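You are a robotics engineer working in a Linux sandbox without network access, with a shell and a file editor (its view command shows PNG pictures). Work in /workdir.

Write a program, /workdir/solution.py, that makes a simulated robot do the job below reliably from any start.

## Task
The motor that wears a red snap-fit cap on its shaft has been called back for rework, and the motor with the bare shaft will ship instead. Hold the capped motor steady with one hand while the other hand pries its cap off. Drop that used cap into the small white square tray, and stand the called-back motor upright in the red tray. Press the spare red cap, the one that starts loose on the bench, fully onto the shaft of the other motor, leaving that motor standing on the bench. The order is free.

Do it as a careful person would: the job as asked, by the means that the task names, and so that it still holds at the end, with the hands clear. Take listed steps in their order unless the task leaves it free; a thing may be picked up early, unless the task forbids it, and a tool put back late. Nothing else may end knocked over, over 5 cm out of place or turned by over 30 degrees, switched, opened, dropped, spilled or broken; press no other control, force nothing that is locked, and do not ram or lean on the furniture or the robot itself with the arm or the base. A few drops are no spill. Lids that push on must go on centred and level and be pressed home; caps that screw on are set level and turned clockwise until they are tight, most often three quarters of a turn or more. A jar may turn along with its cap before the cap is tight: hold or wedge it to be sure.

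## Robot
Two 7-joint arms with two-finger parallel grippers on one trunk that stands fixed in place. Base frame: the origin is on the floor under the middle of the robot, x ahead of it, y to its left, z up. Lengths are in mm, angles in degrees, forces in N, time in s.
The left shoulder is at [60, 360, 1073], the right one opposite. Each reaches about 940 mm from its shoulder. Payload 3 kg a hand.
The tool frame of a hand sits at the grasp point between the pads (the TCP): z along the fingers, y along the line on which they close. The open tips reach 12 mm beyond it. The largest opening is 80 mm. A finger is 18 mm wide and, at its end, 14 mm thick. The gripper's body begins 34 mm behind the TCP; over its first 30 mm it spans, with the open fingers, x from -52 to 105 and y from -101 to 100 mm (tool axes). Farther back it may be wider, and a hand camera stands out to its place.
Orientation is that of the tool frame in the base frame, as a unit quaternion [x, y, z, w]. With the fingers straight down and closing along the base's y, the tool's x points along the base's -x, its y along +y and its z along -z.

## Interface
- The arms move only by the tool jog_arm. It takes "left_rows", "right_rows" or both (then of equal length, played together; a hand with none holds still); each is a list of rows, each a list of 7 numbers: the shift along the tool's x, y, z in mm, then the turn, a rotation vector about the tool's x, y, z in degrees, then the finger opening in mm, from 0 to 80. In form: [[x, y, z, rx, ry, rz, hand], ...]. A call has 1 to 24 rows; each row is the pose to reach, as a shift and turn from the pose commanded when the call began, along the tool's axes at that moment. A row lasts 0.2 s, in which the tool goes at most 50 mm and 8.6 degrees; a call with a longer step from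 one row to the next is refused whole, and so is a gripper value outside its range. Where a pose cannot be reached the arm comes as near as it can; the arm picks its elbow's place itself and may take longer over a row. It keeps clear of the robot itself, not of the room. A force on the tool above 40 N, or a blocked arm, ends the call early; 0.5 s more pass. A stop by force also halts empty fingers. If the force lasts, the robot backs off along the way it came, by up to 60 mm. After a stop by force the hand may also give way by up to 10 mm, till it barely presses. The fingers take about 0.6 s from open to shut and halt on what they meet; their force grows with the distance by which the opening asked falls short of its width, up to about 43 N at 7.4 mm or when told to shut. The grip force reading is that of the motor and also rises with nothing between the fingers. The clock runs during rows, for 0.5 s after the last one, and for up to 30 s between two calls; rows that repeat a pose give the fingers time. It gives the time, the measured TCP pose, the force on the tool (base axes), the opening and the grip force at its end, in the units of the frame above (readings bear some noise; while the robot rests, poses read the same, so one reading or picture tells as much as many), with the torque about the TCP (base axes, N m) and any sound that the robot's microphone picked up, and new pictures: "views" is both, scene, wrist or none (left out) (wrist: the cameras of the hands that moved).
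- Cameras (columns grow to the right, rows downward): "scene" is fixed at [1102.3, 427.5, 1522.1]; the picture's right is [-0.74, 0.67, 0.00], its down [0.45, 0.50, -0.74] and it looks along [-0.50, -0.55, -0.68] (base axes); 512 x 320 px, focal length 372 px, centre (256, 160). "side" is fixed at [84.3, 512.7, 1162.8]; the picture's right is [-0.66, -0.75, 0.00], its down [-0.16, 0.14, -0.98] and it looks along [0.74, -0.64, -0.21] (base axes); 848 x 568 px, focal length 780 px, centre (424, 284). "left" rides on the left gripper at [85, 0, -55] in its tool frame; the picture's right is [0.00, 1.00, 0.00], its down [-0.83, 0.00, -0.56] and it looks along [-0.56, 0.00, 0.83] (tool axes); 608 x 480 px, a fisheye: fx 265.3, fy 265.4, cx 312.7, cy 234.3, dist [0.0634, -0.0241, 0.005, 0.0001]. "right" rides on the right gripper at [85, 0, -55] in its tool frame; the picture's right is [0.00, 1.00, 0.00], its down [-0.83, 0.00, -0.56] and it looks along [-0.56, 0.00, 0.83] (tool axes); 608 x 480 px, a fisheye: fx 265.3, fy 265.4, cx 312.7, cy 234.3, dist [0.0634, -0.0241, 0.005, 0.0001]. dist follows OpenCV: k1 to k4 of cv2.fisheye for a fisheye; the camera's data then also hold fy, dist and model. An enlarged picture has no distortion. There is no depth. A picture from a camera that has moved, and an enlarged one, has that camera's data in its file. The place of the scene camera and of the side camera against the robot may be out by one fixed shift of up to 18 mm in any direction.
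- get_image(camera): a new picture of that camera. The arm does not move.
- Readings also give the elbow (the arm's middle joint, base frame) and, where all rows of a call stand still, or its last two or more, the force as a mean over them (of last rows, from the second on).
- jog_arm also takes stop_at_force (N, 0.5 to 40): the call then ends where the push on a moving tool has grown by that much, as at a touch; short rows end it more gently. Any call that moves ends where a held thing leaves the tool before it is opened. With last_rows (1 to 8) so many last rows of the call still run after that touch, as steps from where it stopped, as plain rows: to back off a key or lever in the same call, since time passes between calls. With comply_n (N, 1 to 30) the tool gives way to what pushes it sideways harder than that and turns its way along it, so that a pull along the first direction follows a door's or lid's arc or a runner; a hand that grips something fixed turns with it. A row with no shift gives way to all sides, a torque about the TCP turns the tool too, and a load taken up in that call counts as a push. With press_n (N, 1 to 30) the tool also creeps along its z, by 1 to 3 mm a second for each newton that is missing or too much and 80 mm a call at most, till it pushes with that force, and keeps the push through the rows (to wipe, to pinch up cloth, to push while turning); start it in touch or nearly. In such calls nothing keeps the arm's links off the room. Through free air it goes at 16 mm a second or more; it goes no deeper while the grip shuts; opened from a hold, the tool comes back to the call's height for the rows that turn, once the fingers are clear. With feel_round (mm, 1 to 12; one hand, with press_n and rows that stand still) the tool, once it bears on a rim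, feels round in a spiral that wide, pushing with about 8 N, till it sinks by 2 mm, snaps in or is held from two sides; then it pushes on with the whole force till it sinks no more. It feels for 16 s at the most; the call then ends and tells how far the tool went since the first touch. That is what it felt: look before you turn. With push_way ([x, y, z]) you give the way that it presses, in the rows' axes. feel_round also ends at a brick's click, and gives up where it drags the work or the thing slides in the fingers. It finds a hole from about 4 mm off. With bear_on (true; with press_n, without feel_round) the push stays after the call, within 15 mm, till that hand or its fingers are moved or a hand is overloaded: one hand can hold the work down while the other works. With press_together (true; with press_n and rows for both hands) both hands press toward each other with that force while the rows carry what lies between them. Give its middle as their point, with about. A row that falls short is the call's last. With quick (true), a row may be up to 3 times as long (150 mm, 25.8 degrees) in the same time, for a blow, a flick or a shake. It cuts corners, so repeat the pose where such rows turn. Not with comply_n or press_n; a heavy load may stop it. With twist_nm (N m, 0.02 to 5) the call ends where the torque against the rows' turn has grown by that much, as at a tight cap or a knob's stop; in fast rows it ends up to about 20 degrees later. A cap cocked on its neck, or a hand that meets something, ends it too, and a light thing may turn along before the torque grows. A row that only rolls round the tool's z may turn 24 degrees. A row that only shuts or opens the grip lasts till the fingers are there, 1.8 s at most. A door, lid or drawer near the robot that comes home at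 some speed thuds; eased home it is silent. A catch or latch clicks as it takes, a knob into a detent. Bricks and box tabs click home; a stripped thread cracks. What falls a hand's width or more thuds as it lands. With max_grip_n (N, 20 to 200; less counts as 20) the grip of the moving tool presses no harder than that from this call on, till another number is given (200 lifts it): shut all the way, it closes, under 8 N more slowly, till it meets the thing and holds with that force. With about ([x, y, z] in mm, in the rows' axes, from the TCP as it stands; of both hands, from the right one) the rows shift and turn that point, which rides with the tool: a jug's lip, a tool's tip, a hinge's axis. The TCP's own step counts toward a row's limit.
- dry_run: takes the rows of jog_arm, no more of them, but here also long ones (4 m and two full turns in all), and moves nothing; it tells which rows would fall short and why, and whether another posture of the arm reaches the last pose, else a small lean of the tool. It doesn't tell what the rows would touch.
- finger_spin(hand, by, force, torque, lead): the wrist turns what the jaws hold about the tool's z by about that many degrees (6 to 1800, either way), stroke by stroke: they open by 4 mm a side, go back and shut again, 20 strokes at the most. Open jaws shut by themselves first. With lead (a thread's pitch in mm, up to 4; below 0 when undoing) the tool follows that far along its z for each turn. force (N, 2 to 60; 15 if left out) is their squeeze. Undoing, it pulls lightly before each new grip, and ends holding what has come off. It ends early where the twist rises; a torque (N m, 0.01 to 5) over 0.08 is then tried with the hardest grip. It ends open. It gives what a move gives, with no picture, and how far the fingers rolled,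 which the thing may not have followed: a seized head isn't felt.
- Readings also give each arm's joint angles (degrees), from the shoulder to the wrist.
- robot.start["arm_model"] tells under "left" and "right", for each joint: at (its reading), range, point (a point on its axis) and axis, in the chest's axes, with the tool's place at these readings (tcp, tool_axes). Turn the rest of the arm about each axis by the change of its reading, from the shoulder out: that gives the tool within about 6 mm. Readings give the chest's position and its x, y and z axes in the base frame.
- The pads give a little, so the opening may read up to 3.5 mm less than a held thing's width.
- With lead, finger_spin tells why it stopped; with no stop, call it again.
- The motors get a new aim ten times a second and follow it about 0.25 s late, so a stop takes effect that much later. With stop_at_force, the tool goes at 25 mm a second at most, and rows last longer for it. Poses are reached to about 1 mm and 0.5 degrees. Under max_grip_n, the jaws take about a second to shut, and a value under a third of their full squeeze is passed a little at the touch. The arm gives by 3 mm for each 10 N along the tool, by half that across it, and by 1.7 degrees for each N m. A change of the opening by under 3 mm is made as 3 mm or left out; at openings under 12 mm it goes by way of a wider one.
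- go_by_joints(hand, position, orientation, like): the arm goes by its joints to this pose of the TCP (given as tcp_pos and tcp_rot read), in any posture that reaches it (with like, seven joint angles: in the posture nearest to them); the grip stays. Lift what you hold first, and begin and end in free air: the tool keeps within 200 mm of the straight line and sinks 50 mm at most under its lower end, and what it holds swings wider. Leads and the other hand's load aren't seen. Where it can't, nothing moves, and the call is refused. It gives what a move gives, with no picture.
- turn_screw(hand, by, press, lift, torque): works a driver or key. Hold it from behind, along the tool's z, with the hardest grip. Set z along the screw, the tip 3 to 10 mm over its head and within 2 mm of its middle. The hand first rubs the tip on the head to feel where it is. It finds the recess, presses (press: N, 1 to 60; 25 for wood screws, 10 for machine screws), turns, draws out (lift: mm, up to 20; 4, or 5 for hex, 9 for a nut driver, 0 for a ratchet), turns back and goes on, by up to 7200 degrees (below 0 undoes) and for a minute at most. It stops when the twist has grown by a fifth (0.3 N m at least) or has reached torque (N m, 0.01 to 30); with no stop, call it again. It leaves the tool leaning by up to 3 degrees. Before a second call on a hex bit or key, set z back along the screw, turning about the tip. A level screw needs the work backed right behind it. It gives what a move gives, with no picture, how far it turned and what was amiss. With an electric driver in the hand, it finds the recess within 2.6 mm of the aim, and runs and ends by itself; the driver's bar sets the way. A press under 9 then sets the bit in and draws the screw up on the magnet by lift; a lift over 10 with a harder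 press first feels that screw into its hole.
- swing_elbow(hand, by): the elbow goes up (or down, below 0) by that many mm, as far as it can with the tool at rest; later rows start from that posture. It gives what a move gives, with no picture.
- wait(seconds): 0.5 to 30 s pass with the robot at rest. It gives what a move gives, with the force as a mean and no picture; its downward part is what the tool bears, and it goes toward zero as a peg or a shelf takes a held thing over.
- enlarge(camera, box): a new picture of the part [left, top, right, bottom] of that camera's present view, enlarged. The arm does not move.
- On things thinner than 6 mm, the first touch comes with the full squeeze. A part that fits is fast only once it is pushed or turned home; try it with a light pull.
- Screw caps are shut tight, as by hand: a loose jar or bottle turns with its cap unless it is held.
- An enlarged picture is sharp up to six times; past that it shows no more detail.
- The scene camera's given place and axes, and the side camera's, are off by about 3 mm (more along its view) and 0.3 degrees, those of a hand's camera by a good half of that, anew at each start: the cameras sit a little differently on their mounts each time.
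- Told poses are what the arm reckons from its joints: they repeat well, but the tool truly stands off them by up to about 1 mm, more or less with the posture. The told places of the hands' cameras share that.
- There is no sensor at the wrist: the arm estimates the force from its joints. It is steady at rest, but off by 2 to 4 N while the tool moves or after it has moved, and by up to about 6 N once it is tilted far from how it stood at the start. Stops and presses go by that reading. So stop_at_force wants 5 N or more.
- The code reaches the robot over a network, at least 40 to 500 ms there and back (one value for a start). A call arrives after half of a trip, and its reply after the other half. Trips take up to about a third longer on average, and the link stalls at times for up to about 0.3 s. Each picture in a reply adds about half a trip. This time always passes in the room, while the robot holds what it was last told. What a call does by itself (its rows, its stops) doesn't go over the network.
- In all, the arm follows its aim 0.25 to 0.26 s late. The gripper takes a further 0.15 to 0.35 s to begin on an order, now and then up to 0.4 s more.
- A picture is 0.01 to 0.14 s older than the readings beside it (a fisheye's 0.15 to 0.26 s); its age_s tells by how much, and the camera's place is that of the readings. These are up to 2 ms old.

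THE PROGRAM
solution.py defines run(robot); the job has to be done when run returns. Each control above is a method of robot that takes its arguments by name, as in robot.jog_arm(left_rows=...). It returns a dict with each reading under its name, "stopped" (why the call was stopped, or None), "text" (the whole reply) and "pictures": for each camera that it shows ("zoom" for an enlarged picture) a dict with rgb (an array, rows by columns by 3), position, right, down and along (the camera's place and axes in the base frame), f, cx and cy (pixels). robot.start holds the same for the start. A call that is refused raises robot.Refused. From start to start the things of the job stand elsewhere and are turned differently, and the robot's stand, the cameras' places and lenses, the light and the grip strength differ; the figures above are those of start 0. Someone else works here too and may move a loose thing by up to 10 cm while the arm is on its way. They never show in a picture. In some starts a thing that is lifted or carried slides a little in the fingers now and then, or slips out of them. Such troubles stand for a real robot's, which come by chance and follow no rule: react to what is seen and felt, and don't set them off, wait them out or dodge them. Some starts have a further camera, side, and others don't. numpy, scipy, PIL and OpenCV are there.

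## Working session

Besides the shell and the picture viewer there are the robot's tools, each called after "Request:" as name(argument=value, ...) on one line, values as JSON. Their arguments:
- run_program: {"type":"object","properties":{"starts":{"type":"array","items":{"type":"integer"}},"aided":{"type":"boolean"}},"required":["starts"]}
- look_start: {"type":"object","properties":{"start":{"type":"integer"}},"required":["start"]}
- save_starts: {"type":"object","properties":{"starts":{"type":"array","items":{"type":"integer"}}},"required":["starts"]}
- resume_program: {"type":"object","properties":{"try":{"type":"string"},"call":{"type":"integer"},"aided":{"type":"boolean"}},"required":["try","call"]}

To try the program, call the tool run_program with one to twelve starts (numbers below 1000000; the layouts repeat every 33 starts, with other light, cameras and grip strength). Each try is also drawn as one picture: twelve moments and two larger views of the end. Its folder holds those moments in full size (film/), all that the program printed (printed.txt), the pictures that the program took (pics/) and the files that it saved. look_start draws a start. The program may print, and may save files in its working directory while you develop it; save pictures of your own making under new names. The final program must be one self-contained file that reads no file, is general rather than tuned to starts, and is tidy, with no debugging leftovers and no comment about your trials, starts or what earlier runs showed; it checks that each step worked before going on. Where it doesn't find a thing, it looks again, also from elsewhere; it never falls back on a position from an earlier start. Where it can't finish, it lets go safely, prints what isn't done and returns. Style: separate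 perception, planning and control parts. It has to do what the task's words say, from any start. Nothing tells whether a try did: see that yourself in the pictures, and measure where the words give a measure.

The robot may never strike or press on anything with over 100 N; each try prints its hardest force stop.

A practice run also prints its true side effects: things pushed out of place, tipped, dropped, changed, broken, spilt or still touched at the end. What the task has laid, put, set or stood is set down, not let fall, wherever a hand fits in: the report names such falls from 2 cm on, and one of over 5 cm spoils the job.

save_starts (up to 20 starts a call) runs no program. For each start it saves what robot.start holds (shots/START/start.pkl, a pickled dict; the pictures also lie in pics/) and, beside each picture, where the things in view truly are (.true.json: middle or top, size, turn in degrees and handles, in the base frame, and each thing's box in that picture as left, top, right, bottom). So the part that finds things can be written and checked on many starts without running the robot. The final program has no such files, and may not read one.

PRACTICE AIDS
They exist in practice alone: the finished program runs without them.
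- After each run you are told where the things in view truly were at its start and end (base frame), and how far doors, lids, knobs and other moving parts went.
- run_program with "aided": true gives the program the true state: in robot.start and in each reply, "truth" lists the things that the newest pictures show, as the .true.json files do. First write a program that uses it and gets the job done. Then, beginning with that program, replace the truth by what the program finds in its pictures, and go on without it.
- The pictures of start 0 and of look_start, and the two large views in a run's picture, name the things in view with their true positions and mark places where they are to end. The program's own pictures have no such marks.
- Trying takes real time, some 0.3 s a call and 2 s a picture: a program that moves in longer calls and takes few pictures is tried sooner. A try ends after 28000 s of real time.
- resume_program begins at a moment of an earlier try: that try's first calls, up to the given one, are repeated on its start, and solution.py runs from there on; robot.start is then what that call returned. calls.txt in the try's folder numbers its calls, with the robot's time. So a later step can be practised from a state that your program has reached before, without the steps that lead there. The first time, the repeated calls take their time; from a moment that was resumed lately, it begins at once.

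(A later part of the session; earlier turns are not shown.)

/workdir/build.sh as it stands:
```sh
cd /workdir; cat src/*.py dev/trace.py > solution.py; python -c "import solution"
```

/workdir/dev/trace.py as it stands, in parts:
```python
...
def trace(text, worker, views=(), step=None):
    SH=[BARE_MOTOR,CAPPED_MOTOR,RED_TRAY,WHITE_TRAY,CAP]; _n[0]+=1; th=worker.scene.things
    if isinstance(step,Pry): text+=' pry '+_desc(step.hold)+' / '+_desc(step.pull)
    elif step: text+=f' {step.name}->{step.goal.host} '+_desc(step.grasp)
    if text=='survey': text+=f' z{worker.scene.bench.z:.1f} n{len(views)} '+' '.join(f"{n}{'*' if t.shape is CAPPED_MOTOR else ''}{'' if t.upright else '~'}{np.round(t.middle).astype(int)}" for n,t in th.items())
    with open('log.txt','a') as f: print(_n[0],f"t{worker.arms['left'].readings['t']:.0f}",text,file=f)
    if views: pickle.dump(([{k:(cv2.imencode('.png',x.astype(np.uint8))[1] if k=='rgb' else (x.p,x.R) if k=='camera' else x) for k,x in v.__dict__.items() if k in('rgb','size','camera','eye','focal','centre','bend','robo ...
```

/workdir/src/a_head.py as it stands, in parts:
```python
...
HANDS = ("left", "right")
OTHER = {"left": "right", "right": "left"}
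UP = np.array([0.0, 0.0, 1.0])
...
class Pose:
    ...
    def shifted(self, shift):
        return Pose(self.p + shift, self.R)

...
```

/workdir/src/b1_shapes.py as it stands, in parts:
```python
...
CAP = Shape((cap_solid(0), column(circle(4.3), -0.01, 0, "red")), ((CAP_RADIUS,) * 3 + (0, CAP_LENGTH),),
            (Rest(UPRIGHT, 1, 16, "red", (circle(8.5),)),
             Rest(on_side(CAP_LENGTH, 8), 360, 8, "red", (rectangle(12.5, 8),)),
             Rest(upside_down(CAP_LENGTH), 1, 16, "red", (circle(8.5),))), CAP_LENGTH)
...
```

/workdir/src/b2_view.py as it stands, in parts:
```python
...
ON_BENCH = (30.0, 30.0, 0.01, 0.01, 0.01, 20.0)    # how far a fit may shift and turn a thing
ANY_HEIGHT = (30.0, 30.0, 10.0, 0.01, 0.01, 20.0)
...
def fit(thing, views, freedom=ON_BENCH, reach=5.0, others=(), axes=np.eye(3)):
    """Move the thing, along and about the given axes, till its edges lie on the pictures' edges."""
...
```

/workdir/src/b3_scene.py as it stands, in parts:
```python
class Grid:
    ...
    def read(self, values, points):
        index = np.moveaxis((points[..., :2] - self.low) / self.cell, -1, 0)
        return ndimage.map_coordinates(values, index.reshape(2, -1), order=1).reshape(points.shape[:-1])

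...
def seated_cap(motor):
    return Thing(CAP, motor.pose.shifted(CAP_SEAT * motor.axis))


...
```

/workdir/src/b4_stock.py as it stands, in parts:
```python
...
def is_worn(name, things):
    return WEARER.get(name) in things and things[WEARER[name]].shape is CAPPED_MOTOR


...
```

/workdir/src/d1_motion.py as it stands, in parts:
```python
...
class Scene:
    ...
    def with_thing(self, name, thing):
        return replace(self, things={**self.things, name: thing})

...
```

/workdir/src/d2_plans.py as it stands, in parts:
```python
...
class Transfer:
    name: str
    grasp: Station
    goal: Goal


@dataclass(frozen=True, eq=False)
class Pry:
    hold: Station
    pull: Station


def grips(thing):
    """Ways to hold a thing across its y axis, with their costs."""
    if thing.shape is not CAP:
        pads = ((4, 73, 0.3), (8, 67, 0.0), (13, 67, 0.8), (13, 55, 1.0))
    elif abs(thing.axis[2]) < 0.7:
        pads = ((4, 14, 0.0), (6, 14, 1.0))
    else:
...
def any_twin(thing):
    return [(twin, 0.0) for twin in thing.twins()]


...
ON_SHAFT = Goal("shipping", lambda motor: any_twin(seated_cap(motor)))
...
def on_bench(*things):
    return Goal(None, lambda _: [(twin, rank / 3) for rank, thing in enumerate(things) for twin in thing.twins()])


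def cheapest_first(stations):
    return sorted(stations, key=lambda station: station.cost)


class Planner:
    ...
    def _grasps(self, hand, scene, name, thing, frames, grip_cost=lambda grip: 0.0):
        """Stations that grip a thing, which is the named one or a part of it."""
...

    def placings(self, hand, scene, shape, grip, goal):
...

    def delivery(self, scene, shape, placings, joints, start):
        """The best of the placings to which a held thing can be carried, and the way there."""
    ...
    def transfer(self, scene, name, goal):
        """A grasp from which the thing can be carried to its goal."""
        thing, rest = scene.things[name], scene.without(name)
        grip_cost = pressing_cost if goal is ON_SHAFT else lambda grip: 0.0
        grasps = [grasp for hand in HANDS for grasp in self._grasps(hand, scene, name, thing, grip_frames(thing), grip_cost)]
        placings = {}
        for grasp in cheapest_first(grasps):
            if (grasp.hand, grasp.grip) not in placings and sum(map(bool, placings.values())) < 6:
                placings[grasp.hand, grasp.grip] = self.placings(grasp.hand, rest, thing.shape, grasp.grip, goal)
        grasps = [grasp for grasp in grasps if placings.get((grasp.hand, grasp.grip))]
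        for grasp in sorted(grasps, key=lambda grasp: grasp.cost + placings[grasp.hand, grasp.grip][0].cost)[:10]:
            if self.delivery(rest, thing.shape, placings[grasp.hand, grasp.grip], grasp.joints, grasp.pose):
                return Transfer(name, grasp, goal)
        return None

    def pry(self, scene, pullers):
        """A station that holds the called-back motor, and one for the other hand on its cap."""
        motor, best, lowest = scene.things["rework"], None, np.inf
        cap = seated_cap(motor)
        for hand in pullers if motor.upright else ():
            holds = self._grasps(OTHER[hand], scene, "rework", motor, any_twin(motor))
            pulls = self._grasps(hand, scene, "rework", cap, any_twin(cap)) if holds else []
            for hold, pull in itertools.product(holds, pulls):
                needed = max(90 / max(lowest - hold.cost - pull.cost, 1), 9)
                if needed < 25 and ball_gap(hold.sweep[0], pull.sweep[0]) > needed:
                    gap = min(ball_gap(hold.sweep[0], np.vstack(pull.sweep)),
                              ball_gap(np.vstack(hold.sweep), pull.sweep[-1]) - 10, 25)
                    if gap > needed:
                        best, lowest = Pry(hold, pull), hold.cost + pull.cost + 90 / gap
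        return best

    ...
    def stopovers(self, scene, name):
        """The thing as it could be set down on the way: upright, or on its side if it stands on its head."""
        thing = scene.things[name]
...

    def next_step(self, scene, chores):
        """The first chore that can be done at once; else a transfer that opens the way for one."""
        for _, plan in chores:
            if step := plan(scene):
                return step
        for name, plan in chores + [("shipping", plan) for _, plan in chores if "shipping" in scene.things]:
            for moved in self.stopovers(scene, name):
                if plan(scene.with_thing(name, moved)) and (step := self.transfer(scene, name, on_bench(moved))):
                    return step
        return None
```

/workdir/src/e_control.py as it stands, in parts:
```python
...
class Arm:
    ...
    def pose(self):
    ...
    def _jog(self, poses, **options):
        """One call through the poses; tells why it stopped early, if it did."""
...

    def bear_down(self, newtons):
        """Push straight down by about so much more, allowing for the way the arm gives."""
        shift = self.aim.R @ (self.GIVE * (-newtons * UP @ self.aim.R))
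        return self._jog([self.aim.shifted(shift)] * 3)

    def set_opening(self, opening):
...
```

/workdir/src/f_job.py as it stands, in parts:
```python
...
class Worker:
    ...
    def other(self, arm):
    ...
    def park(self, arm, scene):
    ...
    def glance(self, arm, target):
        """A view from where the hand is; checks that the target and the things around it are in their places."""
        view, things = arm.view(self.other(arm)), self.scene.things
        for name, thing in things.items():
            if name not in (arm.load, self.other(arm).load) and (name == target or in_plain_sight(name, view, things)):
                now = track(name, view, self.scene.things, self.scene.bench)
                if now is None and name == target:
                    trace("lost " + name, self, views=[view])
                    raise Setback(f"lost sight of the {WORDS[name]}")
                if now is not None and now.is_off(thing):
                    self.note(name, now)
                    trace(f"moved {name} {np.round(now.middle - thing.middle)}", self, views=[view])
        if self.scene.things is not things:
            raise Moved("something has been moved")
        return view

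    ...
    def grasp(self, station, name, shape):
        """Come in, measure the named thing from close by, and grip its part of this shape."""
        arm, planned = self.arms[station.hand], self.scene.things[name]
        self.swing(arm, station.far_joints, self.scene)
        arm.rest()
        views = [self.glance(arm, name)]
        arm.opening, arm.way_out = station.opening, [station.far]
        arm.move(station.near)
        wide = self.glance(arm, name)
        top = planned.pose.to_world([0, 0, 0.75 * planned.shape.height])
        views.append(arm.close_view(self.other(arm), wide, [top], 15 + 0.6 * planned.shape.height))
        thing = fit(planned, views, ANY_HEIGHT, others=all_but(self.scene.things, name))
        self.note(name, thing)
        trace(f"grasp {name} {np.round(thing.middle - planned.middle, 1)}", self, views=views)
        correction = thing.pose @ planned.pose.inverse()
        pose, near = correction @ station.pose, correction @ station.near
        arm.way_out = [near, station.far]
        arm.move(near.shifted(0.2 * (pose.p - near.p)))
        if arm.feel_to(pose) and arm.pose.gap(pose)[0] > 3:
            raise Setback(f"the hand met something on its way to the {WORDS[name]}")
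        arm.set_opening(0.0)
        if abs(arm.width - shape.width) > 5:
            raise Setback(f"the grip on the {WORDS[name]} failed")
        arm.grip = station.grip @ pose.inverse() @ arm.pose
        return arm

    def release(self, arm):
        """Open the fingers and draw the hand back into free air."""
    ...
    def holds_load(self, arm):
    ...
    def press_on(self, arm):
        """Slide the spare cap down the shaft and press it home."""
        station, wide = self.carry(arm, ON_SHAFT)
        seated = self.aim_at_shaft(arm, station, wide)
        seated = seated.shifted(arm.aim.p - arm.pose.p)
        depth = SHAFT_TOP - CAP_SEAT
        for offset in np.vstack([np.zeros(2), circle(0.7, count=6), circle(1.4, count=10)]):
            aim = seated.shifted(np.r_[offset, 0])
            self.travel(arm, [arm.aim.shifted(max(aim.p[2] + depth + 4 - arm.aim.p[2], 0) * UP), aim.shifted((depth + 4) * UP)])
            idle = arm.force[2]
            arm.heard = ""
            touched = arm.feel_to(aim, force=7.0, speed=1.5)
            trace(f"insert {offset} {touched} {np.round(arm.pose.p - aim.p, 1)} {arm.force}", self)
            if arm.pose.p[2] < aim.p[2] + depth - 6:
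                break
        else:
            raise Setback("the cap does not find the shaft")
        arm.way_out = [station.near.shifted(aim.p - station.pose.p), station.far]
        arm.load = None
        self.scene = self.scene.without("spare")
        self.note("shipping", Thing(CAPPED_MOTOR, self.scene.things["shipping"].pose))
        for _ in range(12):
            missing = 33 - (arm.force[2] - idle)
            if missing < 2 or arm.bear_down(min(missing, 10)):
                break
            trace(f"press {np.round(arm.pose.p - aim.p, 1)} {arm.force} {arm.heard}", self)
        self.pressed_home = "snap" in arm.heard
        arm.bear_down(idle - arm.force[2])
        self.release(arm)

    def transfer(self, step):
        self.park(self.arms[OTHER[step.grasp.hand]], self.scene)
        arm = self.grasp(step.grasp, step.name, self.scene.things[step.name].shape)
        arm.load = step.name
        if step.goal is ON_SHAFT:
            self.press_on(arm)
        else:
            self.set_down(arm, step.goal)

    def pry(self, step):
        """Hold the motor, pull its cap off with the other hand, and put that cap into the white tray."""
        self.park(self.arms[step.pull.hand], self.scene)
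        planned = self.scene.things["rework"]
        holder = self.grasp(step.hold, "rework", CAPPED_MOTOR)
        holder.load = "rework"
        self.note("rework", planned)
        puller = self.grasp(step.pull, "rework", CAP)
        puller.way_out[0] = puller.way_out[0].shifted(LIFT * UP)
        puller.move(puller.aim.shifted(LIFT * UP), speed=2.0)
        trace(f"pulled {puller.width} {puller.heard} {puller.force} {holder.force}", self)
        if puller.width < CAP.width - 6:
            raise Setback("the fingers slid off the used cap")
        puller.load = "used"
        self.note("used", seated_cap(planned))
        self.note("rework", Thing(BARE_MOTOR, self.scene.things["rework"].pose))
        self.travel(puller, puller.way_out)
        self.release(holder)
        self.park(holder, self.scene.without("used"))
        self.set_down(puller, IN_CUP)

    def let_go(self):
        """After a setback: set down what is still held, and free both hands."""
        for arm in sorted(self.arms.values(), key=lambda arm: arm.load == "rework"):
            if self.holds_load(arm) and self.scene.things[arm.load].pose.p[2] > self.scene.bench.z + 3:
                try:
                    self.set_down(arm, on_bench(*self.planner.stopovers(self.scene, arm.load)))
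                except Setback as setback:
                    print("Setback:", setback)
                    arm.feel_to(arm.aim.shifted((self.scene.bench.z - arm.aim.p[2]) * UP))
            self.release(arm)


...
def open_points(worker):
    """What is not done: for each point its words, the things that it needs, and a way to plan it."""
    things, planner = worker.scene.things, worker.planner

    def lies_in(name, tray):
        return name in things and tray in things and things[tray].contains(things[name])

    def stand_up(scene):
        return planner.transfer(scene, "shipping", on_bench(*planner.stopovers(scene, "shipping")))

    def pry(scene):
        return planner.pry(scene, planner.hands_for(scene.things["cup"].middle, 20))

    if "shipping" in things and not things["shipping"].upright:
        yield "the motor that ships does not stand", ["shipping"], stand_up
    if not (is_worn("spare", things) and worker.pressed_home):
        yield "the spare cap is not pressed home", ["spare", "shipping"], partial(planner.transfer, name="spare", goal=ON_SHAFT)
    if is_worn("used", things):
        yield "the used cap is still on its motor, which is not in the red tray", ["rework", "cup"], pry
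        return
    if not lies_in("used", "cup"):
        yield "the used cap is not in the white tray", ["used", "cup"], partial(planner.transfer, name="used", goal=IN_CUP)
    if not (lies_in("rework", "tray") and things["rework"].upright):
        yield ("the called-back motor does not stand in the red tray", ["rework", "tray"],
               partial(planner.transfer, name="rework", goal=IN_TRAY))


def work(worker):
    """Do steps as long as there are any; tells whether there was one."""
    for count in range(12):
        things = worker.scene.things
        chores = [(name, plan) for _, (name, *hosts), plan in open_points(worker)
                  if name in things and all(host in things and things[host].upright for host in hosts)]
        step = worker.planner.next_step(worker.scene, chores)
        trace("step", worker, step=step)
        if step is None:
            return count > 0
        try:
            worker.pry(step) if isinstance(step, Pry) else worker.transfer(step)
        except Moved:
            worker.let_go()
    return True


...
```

View /workdir/pics/m.png

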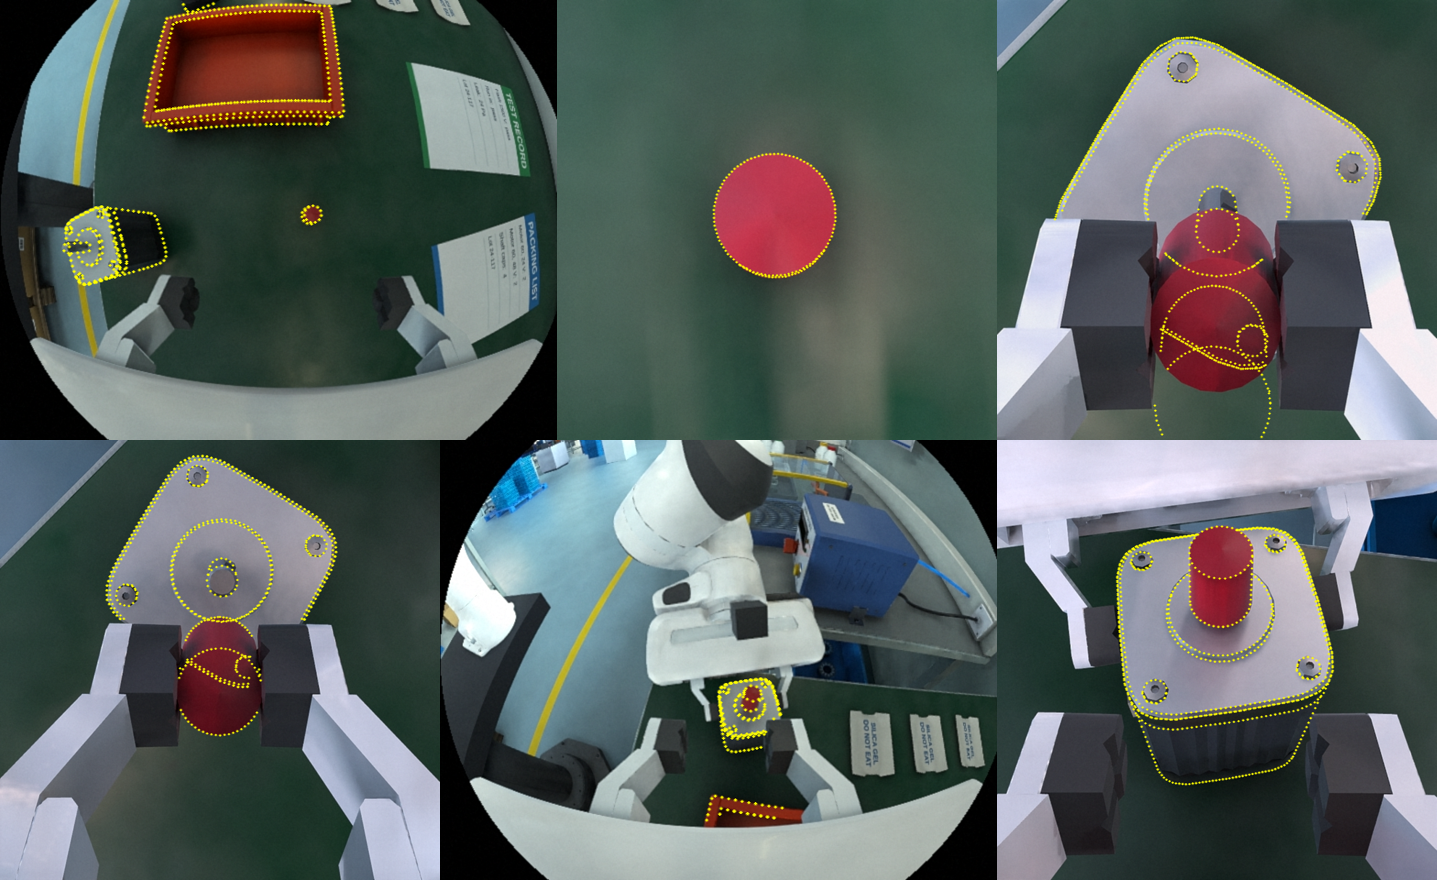

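```bash
cd /workdir && python - <<'E'
def sub(p,*pairs):
    s=open(p).read()
    for a,b in pairs:
        assert a in s,a
        s=s.replace(a,b)
    open(p,'w').write(s)
open('dev/sub.py','w').write('''def sub(p,*pairs):
    p='/workdir/'+p; s=open(p).read()
    for a,b in pairs:
        assert a in s,a
        s=s.replace(a,b)
    open(p,'w').write(s)
''')
sub('src/d2_plans.py',
('''    grasp: Station
    goal: Goal
''','''    grasp: Station
    goal: Goal
    cost: float
'''),
('''    hold: Station
    pull: Station
''','''    hold: Station
    pull: Station
    cost: float


@dataclass(frozen=True, eq=False)
class Press:
    grasp: Station
    cost: float
'''),
('''        grasps = [grasp for grasp in grasps if placings.get((grasp.hand, grasp.grip))]
        for grasp in sorted(grasps, key=lambda grasp: grasp.cost + placings[grasp.hand, grasp.grip][0].cost)[:10]:
            if self.delivery(rest, thing.shape, placings[grasp.hand, grasp.grip], grasp.joints, grasp.pose):
                return Transfer(name, grasp, goal)
        return None
''','''        steps = [Transfer(name, grasp, goal, grasp.cost + placings[grasp.hand, grasp.grip][0].cost)
                 for grasp in grasps if placings.get((grasp.hand, grasp.grip))]
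        for step in cheapest_first(steps)[:10]:
            grasp = step.grasp
            if self.delivery(rest, thing.shape, placings[grasp.hand, grasp.grip], grasp.joints, grasp.pose):
                return step
        return None

    def press(self, scene):
        """A grasp on the spare cap where it sits on its shaft."""
        cap = seated_cap(scene.things["shipping"])
        grasps = [grasp for hand in HANDS for grasp in self._grasps(hand, scene, "shipping", cap, any_twin(cap), pressing_cost)]
        return next((Press(grasp, grasp.cost) for grasp in cheapest_first(grasps)), None)
'''),
('''                        best, lowest = Pry(hold, pull), hold.cost + pull.cost + 90 / gap
''','''                        lowest = hold.cost + pull.cost + 90 / gap
                        best = Pry(hold, pull, lowest)
'''),
('''def cheapest_first(stations):
    return sorted(stations, key=lambda station: station.cost)''','''def cheapest_first(options):
    return sorted(options, key=lambda option: option.cost)'''),
('''            for moved in self.stopovers(scene, name):
                if plan(scene.with_thing(name, moved)) and (step := self.transfer(scene, name, on_bench(moved))):
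                    return step
        return None
''','''            if options := list(itertools.islice(self._preparations(scene, name, plan), 8)):
                return cheapest_first(options)[0]
        return None
'''),
('''    def next_step(''','''    def _preparations(self, scene, name, plan):
        """Transfers of a thing after which a plan exists, with the costs of both."""
        for rank, moved in enumerate(self.stopovers(scene, name)):
            then = plan(scene.with_thing(name, moved))
            if then and (step := self.transfer(scene, name, on_bench(moved))):
                yield replace(step, cost=step.cost + then.cost + rank / 10)

    def next_step('''))
sub('src/e_control.py',
('''    def bear_down(self, newtons):
        """Push straight down by about so much more, allowing for the way the arm gives."""
        shift = self.aim.R @ (self.GIVE * (-newtons * UP @ self.aim.R))
        return self._jog([self.aim.shifted(shift)] * 3)
''','''    def press(self, idle, newtons):
        """Build up a push straight down, counted from an idle reading, and ease it off; tells whether it snapped."""
        for _ in range(14):
            load = self.force - idle
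            if load[2] > newtons - 2 or ("snap" in self.heard and load[2] > 0.7 * newtons):
                break
            excess = np.clip(load - newtons * UP, -12, 12)
            if self._jog([self.aim.shifted(self.aim.R @ (self.GIVE * (excess @ self.aim.R)))] * 3):
                break
        self._jog([Pose(self.pose.p, self.aim.R)] * 3)
        return "snap" in self.heard
'''))
s=open('src/f_job.py').read()
a=s.index("        for _ in range(12):\n            missing"); b=s.index("    def transfer(self, step)")
s=s[:a]+'''        self.pressed_home = arm.press(idle, 35.0)
        trace(f"pressed {np.round(arm.pose.p - aim.p, 1)} {arm.force} {arm.heard}", self)
        self.release(arm)

    def press_again(self, step):
        self.park(self.arms[OTHER[step.grasp.hand]], self.scene)
        arm = self.grasp(step.grasp, "shipping", CAP)
        self.pressed_home = arm.press(arm.force, 38.0)
        self.release(arm)

'''+s[b:]
open('src/f_job.py','w').write(s)
sub('src/f_job.py',
("thing = fit(planned, views, ANY_HEIGHT, others","thing = fit(planned, views, ON_BENCH if planned.shape is CAP else ANY_HEIGHT, others"),
('''        holder.load = "rework"
''',''),
('''            arm.heard = ""
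''',''),
('''        arm.set_opening(0.0)
''','''        arm.heard = ""
        arm.set_opening(0.0)
'''),
("if name not in (arm.load, self.other(arm).load) and","if name != arm.load and"),
('''key=lambda arm: arm.load == "rework"):
            if self.holds_load(arm) and self.scene.things[arm.load].pose.p[2] > self.scene.bench.z + 3:''','''key=lambda arm: arm.load is None and arm.opening == 0):
            if self.holds_load(arm):'''),
('''    if not (is_worn("spare", things) and worker.pressed_home):
        yield "the spare cap is not pressed home", ["spare", "shipping"], partial(planner.transfer, name="spare", goal=ON_SHAFT)
''','''    if not is_worn("spare", things):
        yield "the spare cap is not on its shaft", ["spare", "shipping"], partial(planner.transfer, name="spare", goal=ON_SHAFT)
    elif not worker.pressed_home:
        yield "the spare cap has not snapped home", ["shipping", "shipping"], planner.press
'''),
('''            worker.pry(step) if isinstance(step, Pry) else worker.transfer(step)
''','''            {Transfer: worker.transfer, Pry: worker.pry, Press: worker.press_again}[type(step)](step)
'''),
('''            print("Setback:", setback)
    try:''','''            print("Setback:", setback)
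            trace(f"SETBACK {setback}", worker)
    try:'''))
E
cat > lg.sh <<'E'
# brief logs of the newest run batch
cd /workdir; n=${1:-$(ls runs | grep _start | tail -1 | cut -c1-3)}
for d in runs/${n}_start*; do echo "== ${d#runs/}"; grep -E "SETBACK|moved|lost|insert|pressed|set down True" $d/log.txt | cut -c1-130; done
E
sh build.sh
```

```text
(no output)
```

Request:
run_program(starts=[99,100,101,102,103,104,105,106])

```text
start 99: the program ran to its end; ended at 570 s after 261 calls; force stops 0; side effects: ship motor/cap on the floor; picture: runs/011_start99/film.png
truly, at the start (base frame, mm): finished motor middle [855.0, 176.0, 841.0], turned -110.0 degrees; shaft cap middle [854.0, 176.0, 903.0], turned -110.0 degrees; white counting cup middle [832.0, -357.0, 819.0], turned 105.0 degrees; red rework tray top [858.0, 37.0, 803.0], turned 178.0 degrees; finished motor middle [657.0, 44.0, 841.0], turned 20.0 degrees; motor shaft middle [657.0, 43.0, 899.0], turned to 0.0 degrees (shut 0.0, open 360.0)
truly, at the end (base frame, mm): finished motor middle [858.0, 36.0, 845.0], turned -122.0 degrees; shaft cap middle [335.0, 1.0, 7.0], turned 168.0 degrees; white counting cup middle [832.0, -357.0, 819.0], turned 105.0 degrees; finished motor middle [657.0, 44.0, 841.0], turned 20.0 degrees; front carton flap middle [697.0, -605.0, 991.0], turned to 125.9 degrees (shut 0.0, open 150.0)
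truly, parts that move: motor shaft turns from 0 (shut) to 360 (open) degrees: 0 at the start, -1.3 to 0 on the way, -0 at the end; front carton flap turns from 0 (shut) to 150 (open) degrees: 125.9 at the start, 125.9 to 125.9 on the way, 125.9 at the end; packing bench left drawer slides from 0 (shut) to 340 (open) mm: 0 at the start, 0 to 0 on the way, 0 at the end; blow-off box blow button slides from 0 (shut) to 4 (open) mm: -0 at the start, -0 to -0 on the way, -0 at the end; blow-off box power switch turns from 0 (shut) to 90 (open) degrees: 0 at the start, 0 to 0 on the way, 0 at the end; front carton flap turns from 0 (shut) to 150 (open) degrees: 125.9 at the start, 125.9 to 125.9 on the way, 125.9 at the end; back carton flap turns from 0 (shut) to 150 (open) degrees: 126.7 at the start, 126.7 to 126.7 on the way, 126.7 at the end; front carton flap turns from 0 (shut) to 150 (open) degrees: 121.9 at the start, 121.9 to 121.9 on the way, 121.9 at the end
Setback: lost sight of the called-back motor
Setback: stopped in row 11 (right hand): the held thing left the tool; the commanded pose is now the measured one
Not done: the used cap is not in the white tray.

start 100: the program ran to its end; ended at 315 s after 154 calls; force stops 0; side effects: none; picture: runs/011_start100/film.png
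truly, at the start (base frame, mm): finished motor middle [879.0, 169.0, 847.0], turned 22.0 degrees; shaft cap middle [879.0, 168.0, 909.0], turned 22.0 degrees; white counting cup middle [816.0, -354.0, 825.0], turned -175.0 degrees; red rework tray top [904.0, -24.0, 809.0], turned 48.0 degrees; finished motor middle [693.0, -154.0, 847.0], turned -89.0 degrees; motor shaft middle [692.0, -154.0, 905.0], turned to -0.0 degrees (shut 0.0, open 360.0); blow-off box blow button middle [862.0, 446.0, 859.0], slid to -0.0 (shut 0.0, open 4.0)
truly, at the end (base frame, mm): finished motor middle [886.0, -41.0, 851.0], turned 3.0 degrees; shaft cap middle [814.0, -343.0, 817.0], turned 50.0 degrees; white counting cup middle [816.0, -354.0, 825.0], turned -175.0 degrees; red rework tray top [904.0, -24.0, 809.0], turned 48.0 degrees; finished motor middle [693.0, -154.0, 847.0], turned -89.0 degrees; front carton flap middle [691.0, -665.0, 998.0], turned to 121.6 degrees (shut 0.0, open 150.0)
truly, parts that move: motor shaft turns from 0 (shut) to 360 (open) degrees: -0 at the start, -0.2 to -0 on the way, -0.2 at the end; blow-off box blow button slides from 0 (shut) to 4 (open) mm: -0 at the start, -0 to -0 on the way, -0 at the end; front carton flap turns from 0 (shut) to 150 (open) degrees: 121.6 at the start, 121.6 to 121.6 on the way, 121.6 at the end; back carton flap turns from 0 (shut) to 150 (open) degrees: 125.8 at the start, 125.8 to 125.8 on the way, 125.8 at the end; blow-off box power switch turns from 0 (shut) to 90 (open) degrees: 0 at the start, 0 to 0 on the way, 0 at the end; front carton flap turns from 0 (shut) to 150 (open) degrees: 121.6 at the start, 121.6 to 121.6 on the way, 121.6 at the end; front carton flap turns from 0 (shut) to 150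 (open) degrees: 131.3 at the start, 131.3 to 131.3 on the way, 131.3 at the end; packing bench left drawer slides from 0 (shut) to 340 (open) mm: 41.6 at the start, 41.6 to 41.6 on the way, 41.6 at the end
The job is done.

start 101: the program ran to its end; ended at 265 s after 133 calls; force stops 0; side effects: none; picture: runs/011_start101/film.png
truly, at the start (base frame, mm): finished motor middle [675.0, 180.0, 844.0], turned -153.0 degrees; shaft cap middle [674.0, 180.0, 906.0], turned -153.0 degrees; white counting cup middle [731.0, -182.0, 822.0], turned -73.0 degrees; red rework tray top [862.0, 157.0, 806.0], turned 4.0 degrees; finished motor middle [663.0, 36.0, 844.0], turned -125.0 degrees; motor shaft middle [662.0, 37.0, 902.0], turned to -0.0 degrees (shut 0.0, open 360.0); shaft cap middle [821.0, -38.0, 814.0], turned 95.0 degrees; front carton flap middle [690.0, -542.0, 986.0], turned to 145.4 degrees (shut 0.0, open 150.0); back carton flap middle [852.0, -528.0, 994.0], turned to 124.2 degrees (shut 0.0, open 150.0)
truly, at the end (base frame, mm): finished motor middle [862.0, 156.0, 848.0], turned -160.0 degrees; shaft cap middle [724.0, -178.0, 814.0], turned -135.0 degrees; white counting cup middle [731.0, -182.0, 822.0], turned -73.0 degrees; red rework tray top [862.0, 157.0, 806.0], turned 4.0 degrees; finished motor middle [663.0, 37.0, 844.0], turned -125.0 degrees; front carton flap middle [690.0, -542.0, 986.0], turned to 145.4 degrees (shut 0.0, open 150.0); blow-off box power switch middle [695.0, 664.0, 856.0], turned to 0.0 degrees (shut 0.0, open 90.0); blow-off box blow button middle [709.0, 583.0, 856.0], slid to -0.0 (shut 0.0, open 4.0); blow-off box guard lid middle [655.0, 860.0, 936.0], turned to -0.0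 degrees (shut 0.0, open 100.0)
truly, parts that move: motor shaft turns from 0 (shut) to 360 (open) degrees: -0 at the start, -0 to -0 on the way, 0 at the end; front carton flap turns from 0 (shut) to 150 (open) degrees: 145.4 at the start, 145.4 to 145.4 on the way, 145.4 at the end; back carton flap turns from 0 (shut) to 150 (open) degrees: 124.2 at the start, 124.2 to 124.2 on the way, 124.2 at the end; packing bench left drawer slides from 0 (shut) to 340 (open) mm: 0 at the start, 0 to 0 on the way, 0 at the end; blow-off box blow button slides from 0 (shut) to 4 (open) mm: -0 at the start, -0 to -0 on the way, -0 at the end; blow-off box power switch turns from 0 (shut) to 90 (open) degrees: 0 at the start, 0 to 0 on the way, 0 at the end; blow-off box guard lid turns from 0 (shut) to 100 (open) degrees: -0 at the start, -0 to -0 on the way, -0 at the end; back carton flap turns from 0 (shut) to 150 (open) degrees: 124.2 at the start, 124.2 to 124.2 on the way, 124.2 at the end
The job is done.

start 102: the program ran to its end; ended at 242 s after 128 calls; force stops 0; side effects: none; picture: runs/011_start102/film.png
truly, at the start (base frame, mm): finished motor middle [690.0, 83.0, 833.0], turned -66.0 degrees; shaft cap middle [689.0, 83.0, 895.0], turned -66.0 degrees; white counting cup middle [629.0, -322.0, 811.0], turned 107.0 degrees; red rework tray top [882.0, 13.0, 795.0], turned -5.0 degrees; finished motor middle [575.0, 6.0, 833.0], turned 31.0 degrees; motor shaft middle [575.0, 5.0, 891.0], turned to 0.0 degrees (shut 0.0, open 360.0); shaft cap middle [799.0, -155.0, 804.0], turned 84.0 degrees
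truly, at the end (base frame, mm): finished motor middle [858.0, 16.0, 837.0], turned -65.0 degrees; shaft cap middle [627.0, -309.0, 803.0], turned 47.0 degrees; white counting cup middle [629.0, -322.0, 811.0], turned 107.0 degrees; red rework tray top [882.0, 13.0, 795.0], turned -5.0 degrees; finished motor middle [575.0, 6.0, 833.0], turned 31.0 degrees; front carton flap middle [582.0, -625.0, 985.0], turned to 120.2 degrees (shut 0.0, open 150.0); back carton flap middle [737.0, -642.0, 981.0], turned to 131.8 degrees (shut 0.0, open 150.0); shipping carton middle [657.0, -633.0, 874.0], turned -96.0 degrees
truly, parts that move: motor shaft turns from 0 (shut) to 360 (open) degrees: 0 at the start, 0 to 0 on the way, 0 at the end; front carton flap turns from 0 (shut) to 150 (open) degrees: 120.2 at the start, 120.2 to 120.2 on the way, 120.2 at the end; back carton flap turns from 0 (shut) to 150 (open) degrees: 131.8 at the start, 131.8 to 131.8 on the way, 131.8 at the end; packing bench left drawer slides from 0 (shut) to 340 (open) mm: 0 at the start, 0 to 0 on the way, 0 at the end; blow-off box blow button slides from 0 (shut) to 4 (open) mm: -0 at the start, -0 to -0 on the way, -0 at the end; blow-off box power switch turns from 0 (shut) to 90 (open) degrees: 0 at the start, 0 to 0 on the way, 0 at the end; front carton flap turns from 0 (shut) to 150 (open) degrees: 120.2 at the start, 120.2 to 120.2 on the way, 120.2 at the end; front carton flap turns from 0 (shut) to 150 (open) degrees: 148.2 at the start, 148.2 to 148.2 on the way, 148.2 at the end
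The job is done.

start 103: the program ran to its end; ended at 347 s after 153 calls; force stops 0; side effects: none; picture: runs/011_start103/film.png
truly, at the start (base frame, mm): finished motor middle [516.0, 508.0, 838.0], turned 147.0 degrees; shaft cap middle [517.0, 509.0, 900.0], turned 147.0 degrees; white counting cup middle [894.0, 233.0, 816.0], turned -33.0 degrees; red rework tray top [645.0, 685.0, 800.0], turned -136.0 degrees; finished motor middle [735.0, 430.0, 838.0], turned -46.0 degrees; front carton flap middle [881.0, 2.0, 981.0], turned to 142.5 degrees (shut 0.0, open 150.0); shipping carton middle [947.0, 55.0, 878.0], turned -51.0 degrees; motor shaft middle [734.0, 429.0, 895.0], turned to -0.0 degrees (shut 0.0, open 360.0); red rework tray middle [644.0, 685.0, 818.0], turned -136.0 degrees; back carton flap middle [1014.0, 109.0, 979.0], turned to 147.5 degrees (shut 0.0, open 150.0); desiccant sachet middle [546.0, 797.0, 800.0]; shaft cap middle [711.0, 494.0, 808.0], turned 129.0 degrees; packing bench left drawer middle [578.0, 529.0, 685.0], slid to 0.0 (shut 0.0, open 340.0)
truly, at the end (base frame, mm): finished motor middle [646.0, 686.0, 842.0], turned -135.0 degrees; shaft cap middle [896.0, 224.0, 808.0], turned -115.0 degrees; white counting cup middle [894.0, 233.0, 816.0], turned -33.0 degrees; red rework tray top [645.0, 685.0, 800.0], turned -136.0 degrees; finished motor middle [735.0, 430.0, 838.0], turned -46.0 degrees; motor shaft middle [645.0, 687.0, 899.0], turned to -1.0 degrees (shut 0.0, open 360.0); red rework tray middle [645.0, 685.0, 818.0], turned -136.0 degrees; desiccant sachet middle [546.0, 797.0, 800.0]
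truly, parts that move: front carton flap turns from 0 (shut) to 150 (open) degrees: 142.5 at the start, 142.5 to 142.5 on the way, 142.5 at the end; motor shaft turns from 0 (shut) to 360 (open) degrees: -0 at the start, -1 to -0 on the way, -1 at the end; back carton flap turns from 0 (shut) to 150 (open) degrees: 147.5 at the start, 147.5 to 147.5 on the way, 147.5 at the end; packing bench left drawer slides from 0 (shut) to 340 (open) mm: 0 at the start, 0 to 0 on the way, 0 at the end; blow-off box blow button slides from 0 (shut) to 4 (open) mm: -0 at the start, -0 to -0 on the way, -0 at the end; back carton flap turns from 0 (shut) to 150 (open) degrees: 147.5 at the start, 147.5 to 147.5 on the way, 147.5 at the end; front carton flap turns from 0 (shut) to 150 (open) degrees: 142.5 at the start, 142.5 to 142.5 on the way, 142.5 at the end; front carton flap turns from 0 (shut) to 150 (open) degrees: 120.7 at the start, 120.7 to 120.7 on the way, 120.7 at the end
The job is done.

start 104: the program ran to its end; ended at 465 s after 235 calls; force stops 0; side effects: none; picture: runs/011_start104/film.png
truly, at the start (base frame, mm): finished motor middle [723.0, 90.0, 835.0], turned -171.0 degrees; shaft cap middle [723.0, 91.0, 897.0], turned -171.0 degrees; white counting cup middle [879.0, -369.0, 813.0], turned -174.0 degrees; red rework tray top [841.0, 131.0, 797.0], turned -83.0 degrees; finished motor middle [647.0, -245.0, 835.0], turned -145.0 degrees; motor shaft middle [646.0, -244.0, 892.0], turned to -0.0 degrees (shut 0.0, open 360.0); front carton flap middle [742.0, -542.0, 976.0], turned to 148.5 degrees (shut 0.0, open 150.0); red rework tray middle [841.0, 131.0, 815.0], turned -83.0 degrees; desiccant sachet middle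 [887.0, 308.0, 797.0]
truly, at the end (base frame, mm): finished motor middle [841.0, 130.0, 839.0], turned -173.0 degrees; shaft cap middle [883.0, -374.0, 809.0], turned -177.0 degrees; white counting cup middle [879.0, -369.0, 813.0], turned -174.0 degrees; red rework tray top [841.0, 131.0, 797.0], turned -83.0 degrees; finished motor middle [647.0, -245.0, 835.0], turned -145.0 degrees; front carton flap middle [742.0, -542.0, 976.0], turned to 148.5 degrees (shut 0.0, open 150.0)
truly, parts that move: motor shaft turns from 0 (shut) to 360 (open) degrees: -0 at the start, -0 to 1 on the way, 0 at the end; front carton flap turns from 0 (shut) to 150 (open) degrees: 148.5 at the start, 148.5 to 148.5 on the way, 148.5 at the end; packing bench left drawer slides from 0 (shut) to 340 (open) mm: 0 at the start, 0 to 0 on the way, 0 at the end; blow-off box blow button slides from 0 (shut) to 4 (open) mm: -0 at the start, -0 to -0 on the way, -0 at the end; blow-off box power switch turns from 0 (shut) to 90 (open) degrees: 0 at the start, 0 to 0 on the way, 0 at the end; front carton flap turns from 0 (shut) to 150 (open) degrees: 148.5 at the start, 148.5 to 148.5 on the way, 148.5 at the end; back carton flap turns from 0 (shut) to 150 (open) degrees: 147.8 at the start, 147.8 to 147.8 on the way, 147.8 at the end; front carton flap turns from 0 (shut) to 150 (open) degrees: 146.5 at the start, 146.5 to 146.5 on the way, 146.5 at the end
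Setback: stopped in row 8 (right hand): the held thing left the tool; the commanded pose is now the measured one
Setback: stopped in row 22 (right hand): the held thing left the tool; the commanded pose is now the measured one
Setback: stopped in row 5 (left hand): the held thing left the tool; the commanded pose is now the measured one
The job is done.

start 105: the program ran to its end; ended at 351 s after 167 calls; force stops 0; side effects: none; picture: runs/011_start105/film.png
truly, at the start (base frame, mm): finished motor middle [735.0, 130.0, 849.0], turned -16.0 degrees; shaft cap middle [735.0, 129.0, 911.0], turned -16.0 degrees; white counting cup middle [788.0, -396.0, 827.0], turned 96.0 degrees; red rework tray top [847.0, -61.0, 811.0], turned -83.0 degrees; finished motor middle [631.0, -153.0, 849.0], turned -121.0 degrees; motor shaft middle [630.0, -153.0, 906.0], turned to -0.0 degrees (shut 0.0, open 360.0); red rework tray middle [847.0, -61.0, 829.0], turned -83.0 degrees
truly, at the end (base frame, mm): finished motor middle [843.0, -37.0, 853.0], turned 22.0 degrees; shaft cap middle [800.0, -405.0, 818.0], turned 45.0 degrees; white counting cup middle [788.0, -396.0, 827.0], turned 96.0 degrees; red rework tray top [847.0, -61.0, 811.0], turned -83.0 degrees; finished motor middle [631.0, -153.0, 849.0], turned -121.0 degrees; front carton flap middle [623.0, -702.0, 995.0], turned to 135.3 degrees (shut 0.0, open 150.0); shipping carton middle [704.0, -711.0, 889.0], turned -96.0 degrees
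truly, parts that move: motor shaft turns from 0 (shut) to 360 (open) degrees: -0 at the start, -0 to -0 on the way, -0 at the end; front carton flap turns from 0 (shut) to 150 (open) degrees: 135.3 at the start, 135.3 to 135.3 on the way, 135.3 at the end; back carton flap turns from 0 (shut) to 150 (open) degrees: 135.3 at the start, 135.3 to 135.3 on the way, 135.3 at the end; packing bench left drawer slides from 0 (shut) to 340 (open) mm: 0 at the start, 0 to 0 on the way, 0 at the end; blow-off box blow button slides from 0 (shut) to 4 (open) mm: -0 at the start, -0 to -0 on the way, -0 at the end; blow-off box power switch turns from 0 (shut) to 90 (open) degrees: 0 at the start, 0 to 0 on the way, 0 at the end; blow-off box guard lid turns from 0 (shut) to 100 (open) degrees: -0 at the start, -0 to -0 on the way, -0 at the end; front carton flap turns from 0 (shut) to 150 (open) degrees: 135.3 at the start, 135.3 to 135.3 on the way, 135.3 at the end
Setback: stopped in row 3 (right hand): the held thing left the tool; the commanded pose is now the measured one
The job is done.

start 106: the program ran to its end; ended at 367 s after 131 calls; force stops 0; side effects: ship motor/cap tipped; picture: runs/011_start106/film.png
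truly, at the start (base frame, mm): finished motor middle [724.0, 188.0, 846.0], turned -54.0 degrees; shaft cap middle [723.0, 187.0, 908.0], turned -54.0 degrees; white counting cup middle [815.0, -135.0, 824.0], turned -63.0 degrees; red rework tray top [893.0, 164.0, 808.0], turned -174.0 degrees; finished motor middle [774.0, 19.0, 846.0], turned 99.0 degrees; motor shaft middle [775.0, 19.0, 903.0], turned to -0.0 degrees (shut 0.0, open 360.0); front carton flap middle [751.0, -516.0, 989.0], turned to 143.7 degrees (shut 0.0, open 150.0); shaft cap middle [871.0, -10.0, 816.0], turned 96.0 degrees
truly, at the end (base frame, mm): finished motor middle [894.0, 164.0, 850.0], turned -39.0 degrees; shaft cap middle [814.0, -126.0, 816.0], turned 17.0 degrees; white counting cup middle [815.0, -135.0, 824.0], turned -63.0 degrees; red rework tray top [893.0, 164.0, 808.0], turned -174.0 degrees; finished motor middle [669.0, 49.0, 846.0], turned 117.0 degrees; front carton flap middle [751.0, -516.0, 989.0], turned to 143.7 degrees (shut 0.0, open 150.0)
truly, parts that move: motor shaft turns from 0 (shut) to 360 (open) degrees: -0 at the start, -0 to -0 on the way, -0 at the end; front carton flap turns from 0 (shut) to 150 (open) degrees: 143.7 at the start, 143.7 to 143.7 on the way, 143.7 at the end; back carton flap turns from 0 (shut) to 150 (open) degrees: 126.8 at the start, 126.8 to 126.8 on the way, 126.8 at the end; blow-off box blow button slides from 0 (shut) to 4 (open) mm: -0 at the start, -0 to -0 on the way, -0 at the end; packing bench left drawer slides from 0 (shut) to 340 (open) mm: 49.1 at the start, 49.1 to 49.1 on the way, 49.1 at the end; blow-off box power switch turns from 0 (shut) to 90 (open) degrees: 0 at the start, 0 to 0 on the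 way, 0 at the end; front carton flap turns from 0 (shut) to 150 (open) degrees: 143.7 at the start, 143.7 to 143.7 on the way, 143.7 at the end; front carton flap turns from 0 (shut) to 150 (open) degrees: 122.8 at the start, 122.8 to 122.8 on the way, 122.8 at the end
Setback: stopped in row 11 (right hand): the held thing left the tool; the commanded pose is now the measured one
Not done: the spare cap is not on its shaft.
```

```bash
cd /workdir && sh lg.sh
```

```text
== 011_start100
7 t84 insert [0. 0.] True [-0.  -0.2 20.9] [ 1.8 -1.   0.6]
8 t87 insert [0.7 0. ] True [-0.3  1.  21.1] [ 1.8 -0.9  0.1]
9 t91 insert [0.4 0.6] True [-0.2 -1.  21.1] [ 1.7 -1.1  0.9]
10 t96 insert [-0.3  0.6] False [0.4 0.4 1.7] [ 0.5 -1.6  3.5]
11 t104 pressed [0.1 0.6 0.9] [-0.4 -3.1  0.5] snap
15 t156 set down True [-0.  -0.3 -0.6] [-0.6 -0.9 -6.4]
25 t267 set down True [-0.5  0.5  1.4] [ 0.4  0.  -4.2]
== 011_start101
7 t77 insert [0. 0.] False [0.3 0.2 2.2] [2.5 0.4 2.7]
8 t86 pressed [1.3 0.9 1.1] [ 1.1  0.4 -1. ] snap
16 t186 moved rework [-53.   5.  -3.]
20 t221 set down True [0.4 0.3 2.1] [-1.7  0.4 -5.6]
== 011_start102
7 t79 insert [0. 0.] False [-0.1 -0.   1.8] [-0.4  1.2  3.6]
8 t85 pressed [0.2 0.4 0.7] [-0.4  1.6 -0.4] snap
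18 t200 set down True [-0.2  0.3  2.5] [ 0.9  0.7 -7.9]
== 011_start103
7 t97 insert [0. 0.] False [ 0.2 -0.3  2. ] [-0.4  0.9  2.6]
8 t106 pressed [-0.1 -0.1  1.1] [-0.1  0.9 -0.8] snap
12 t162 set down True [-0.2  0.6  1.3] [-1.2 -0.1 -6. ]
20 t274 moved used [  4. -12. -24.]
24 t309 set down True [0.4 0.7 1. ] [ 0.7  0.1 -7.5]
== 011_start104
7 t89 insert [0. 0.] True [0.5 0.1 3.2] [0.6 0.8 2. ]
8 t96 pressed [ 0.3 -0.2  1.8] [0.1 0.6 2.2] snap
13 t152 SETBACK stopped in row 8 (right hand): the held thing left the tool; the commanded pose is now the measured one
17 t231 SETBACK stopped in row 22 (right hand): the held thing left the tool; the commanded pose is now the measured one
25 t343 SETBACK stopped in row 5 (left hand): the held thing left the tool; the commanded pose is now the measured one
30 t424 set down True [-0.5 -0.2 -0.1] [-0.8 -0.8 -6.3]
== 011_start105
4 t80 SETBACK stopped in row 3 (right hand): the held thing left the tool; the commanded pose is now the measured one
11 t162 insert [0. 0.] False [-0.   0.1  1.6] [-0.3  0.4  3.6]
12 t169 pressed [-0.4  0.6  0.5] [0.3 0.  1.6] snap
22 t297 set down True [-1.2  0.8  0. ] [ 1.9  0.6 -6.2]
== 011_start106
11 t173 set down True [-0.7  0.5  1.8] [-1.5  0.8 -4.2]
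13 t213 moved used [  1.   9. -12.]
17 t267 set down True [-0.4 -0.4  1.2] [-1.6 -0.3 -5.9]
20 t299 SETBACK stopped in row 11 (right hand): the held thing left the tool; the commanded pose is now the measured one
== 011_start99
7 t82 insert [0. 0.] True [ 0.4  0.3 21.4] [ 0.   0.8 -2.1]
8 t85 insert [0.7 0. ] True [ 0.2 -0.  21.6] [-0.4  1.7 -2.5]
9 t90 insert [0.4 0.6] False [-0.8 -0.4  2.2] [-2.3  0.4  2.4]
10 t98 pressed [-0.9 -0.4  0.8] [-0.4  3.4 -1.2] snap
12 t142 lost rework
13 t142 SETBACK lost sight of the called-back motor
18 t240 set down True [-0.6  0.2 -2.6] [ 0.  -0.9 -7.4]
23 t306 SETBACK stopped in row 11 (right hand): the held thing left the tool; the commanded pose is now the measured one
28 t454 set down True [-0.2 -0.1  1.9] [-1.2 -1.1 -7.2]
```

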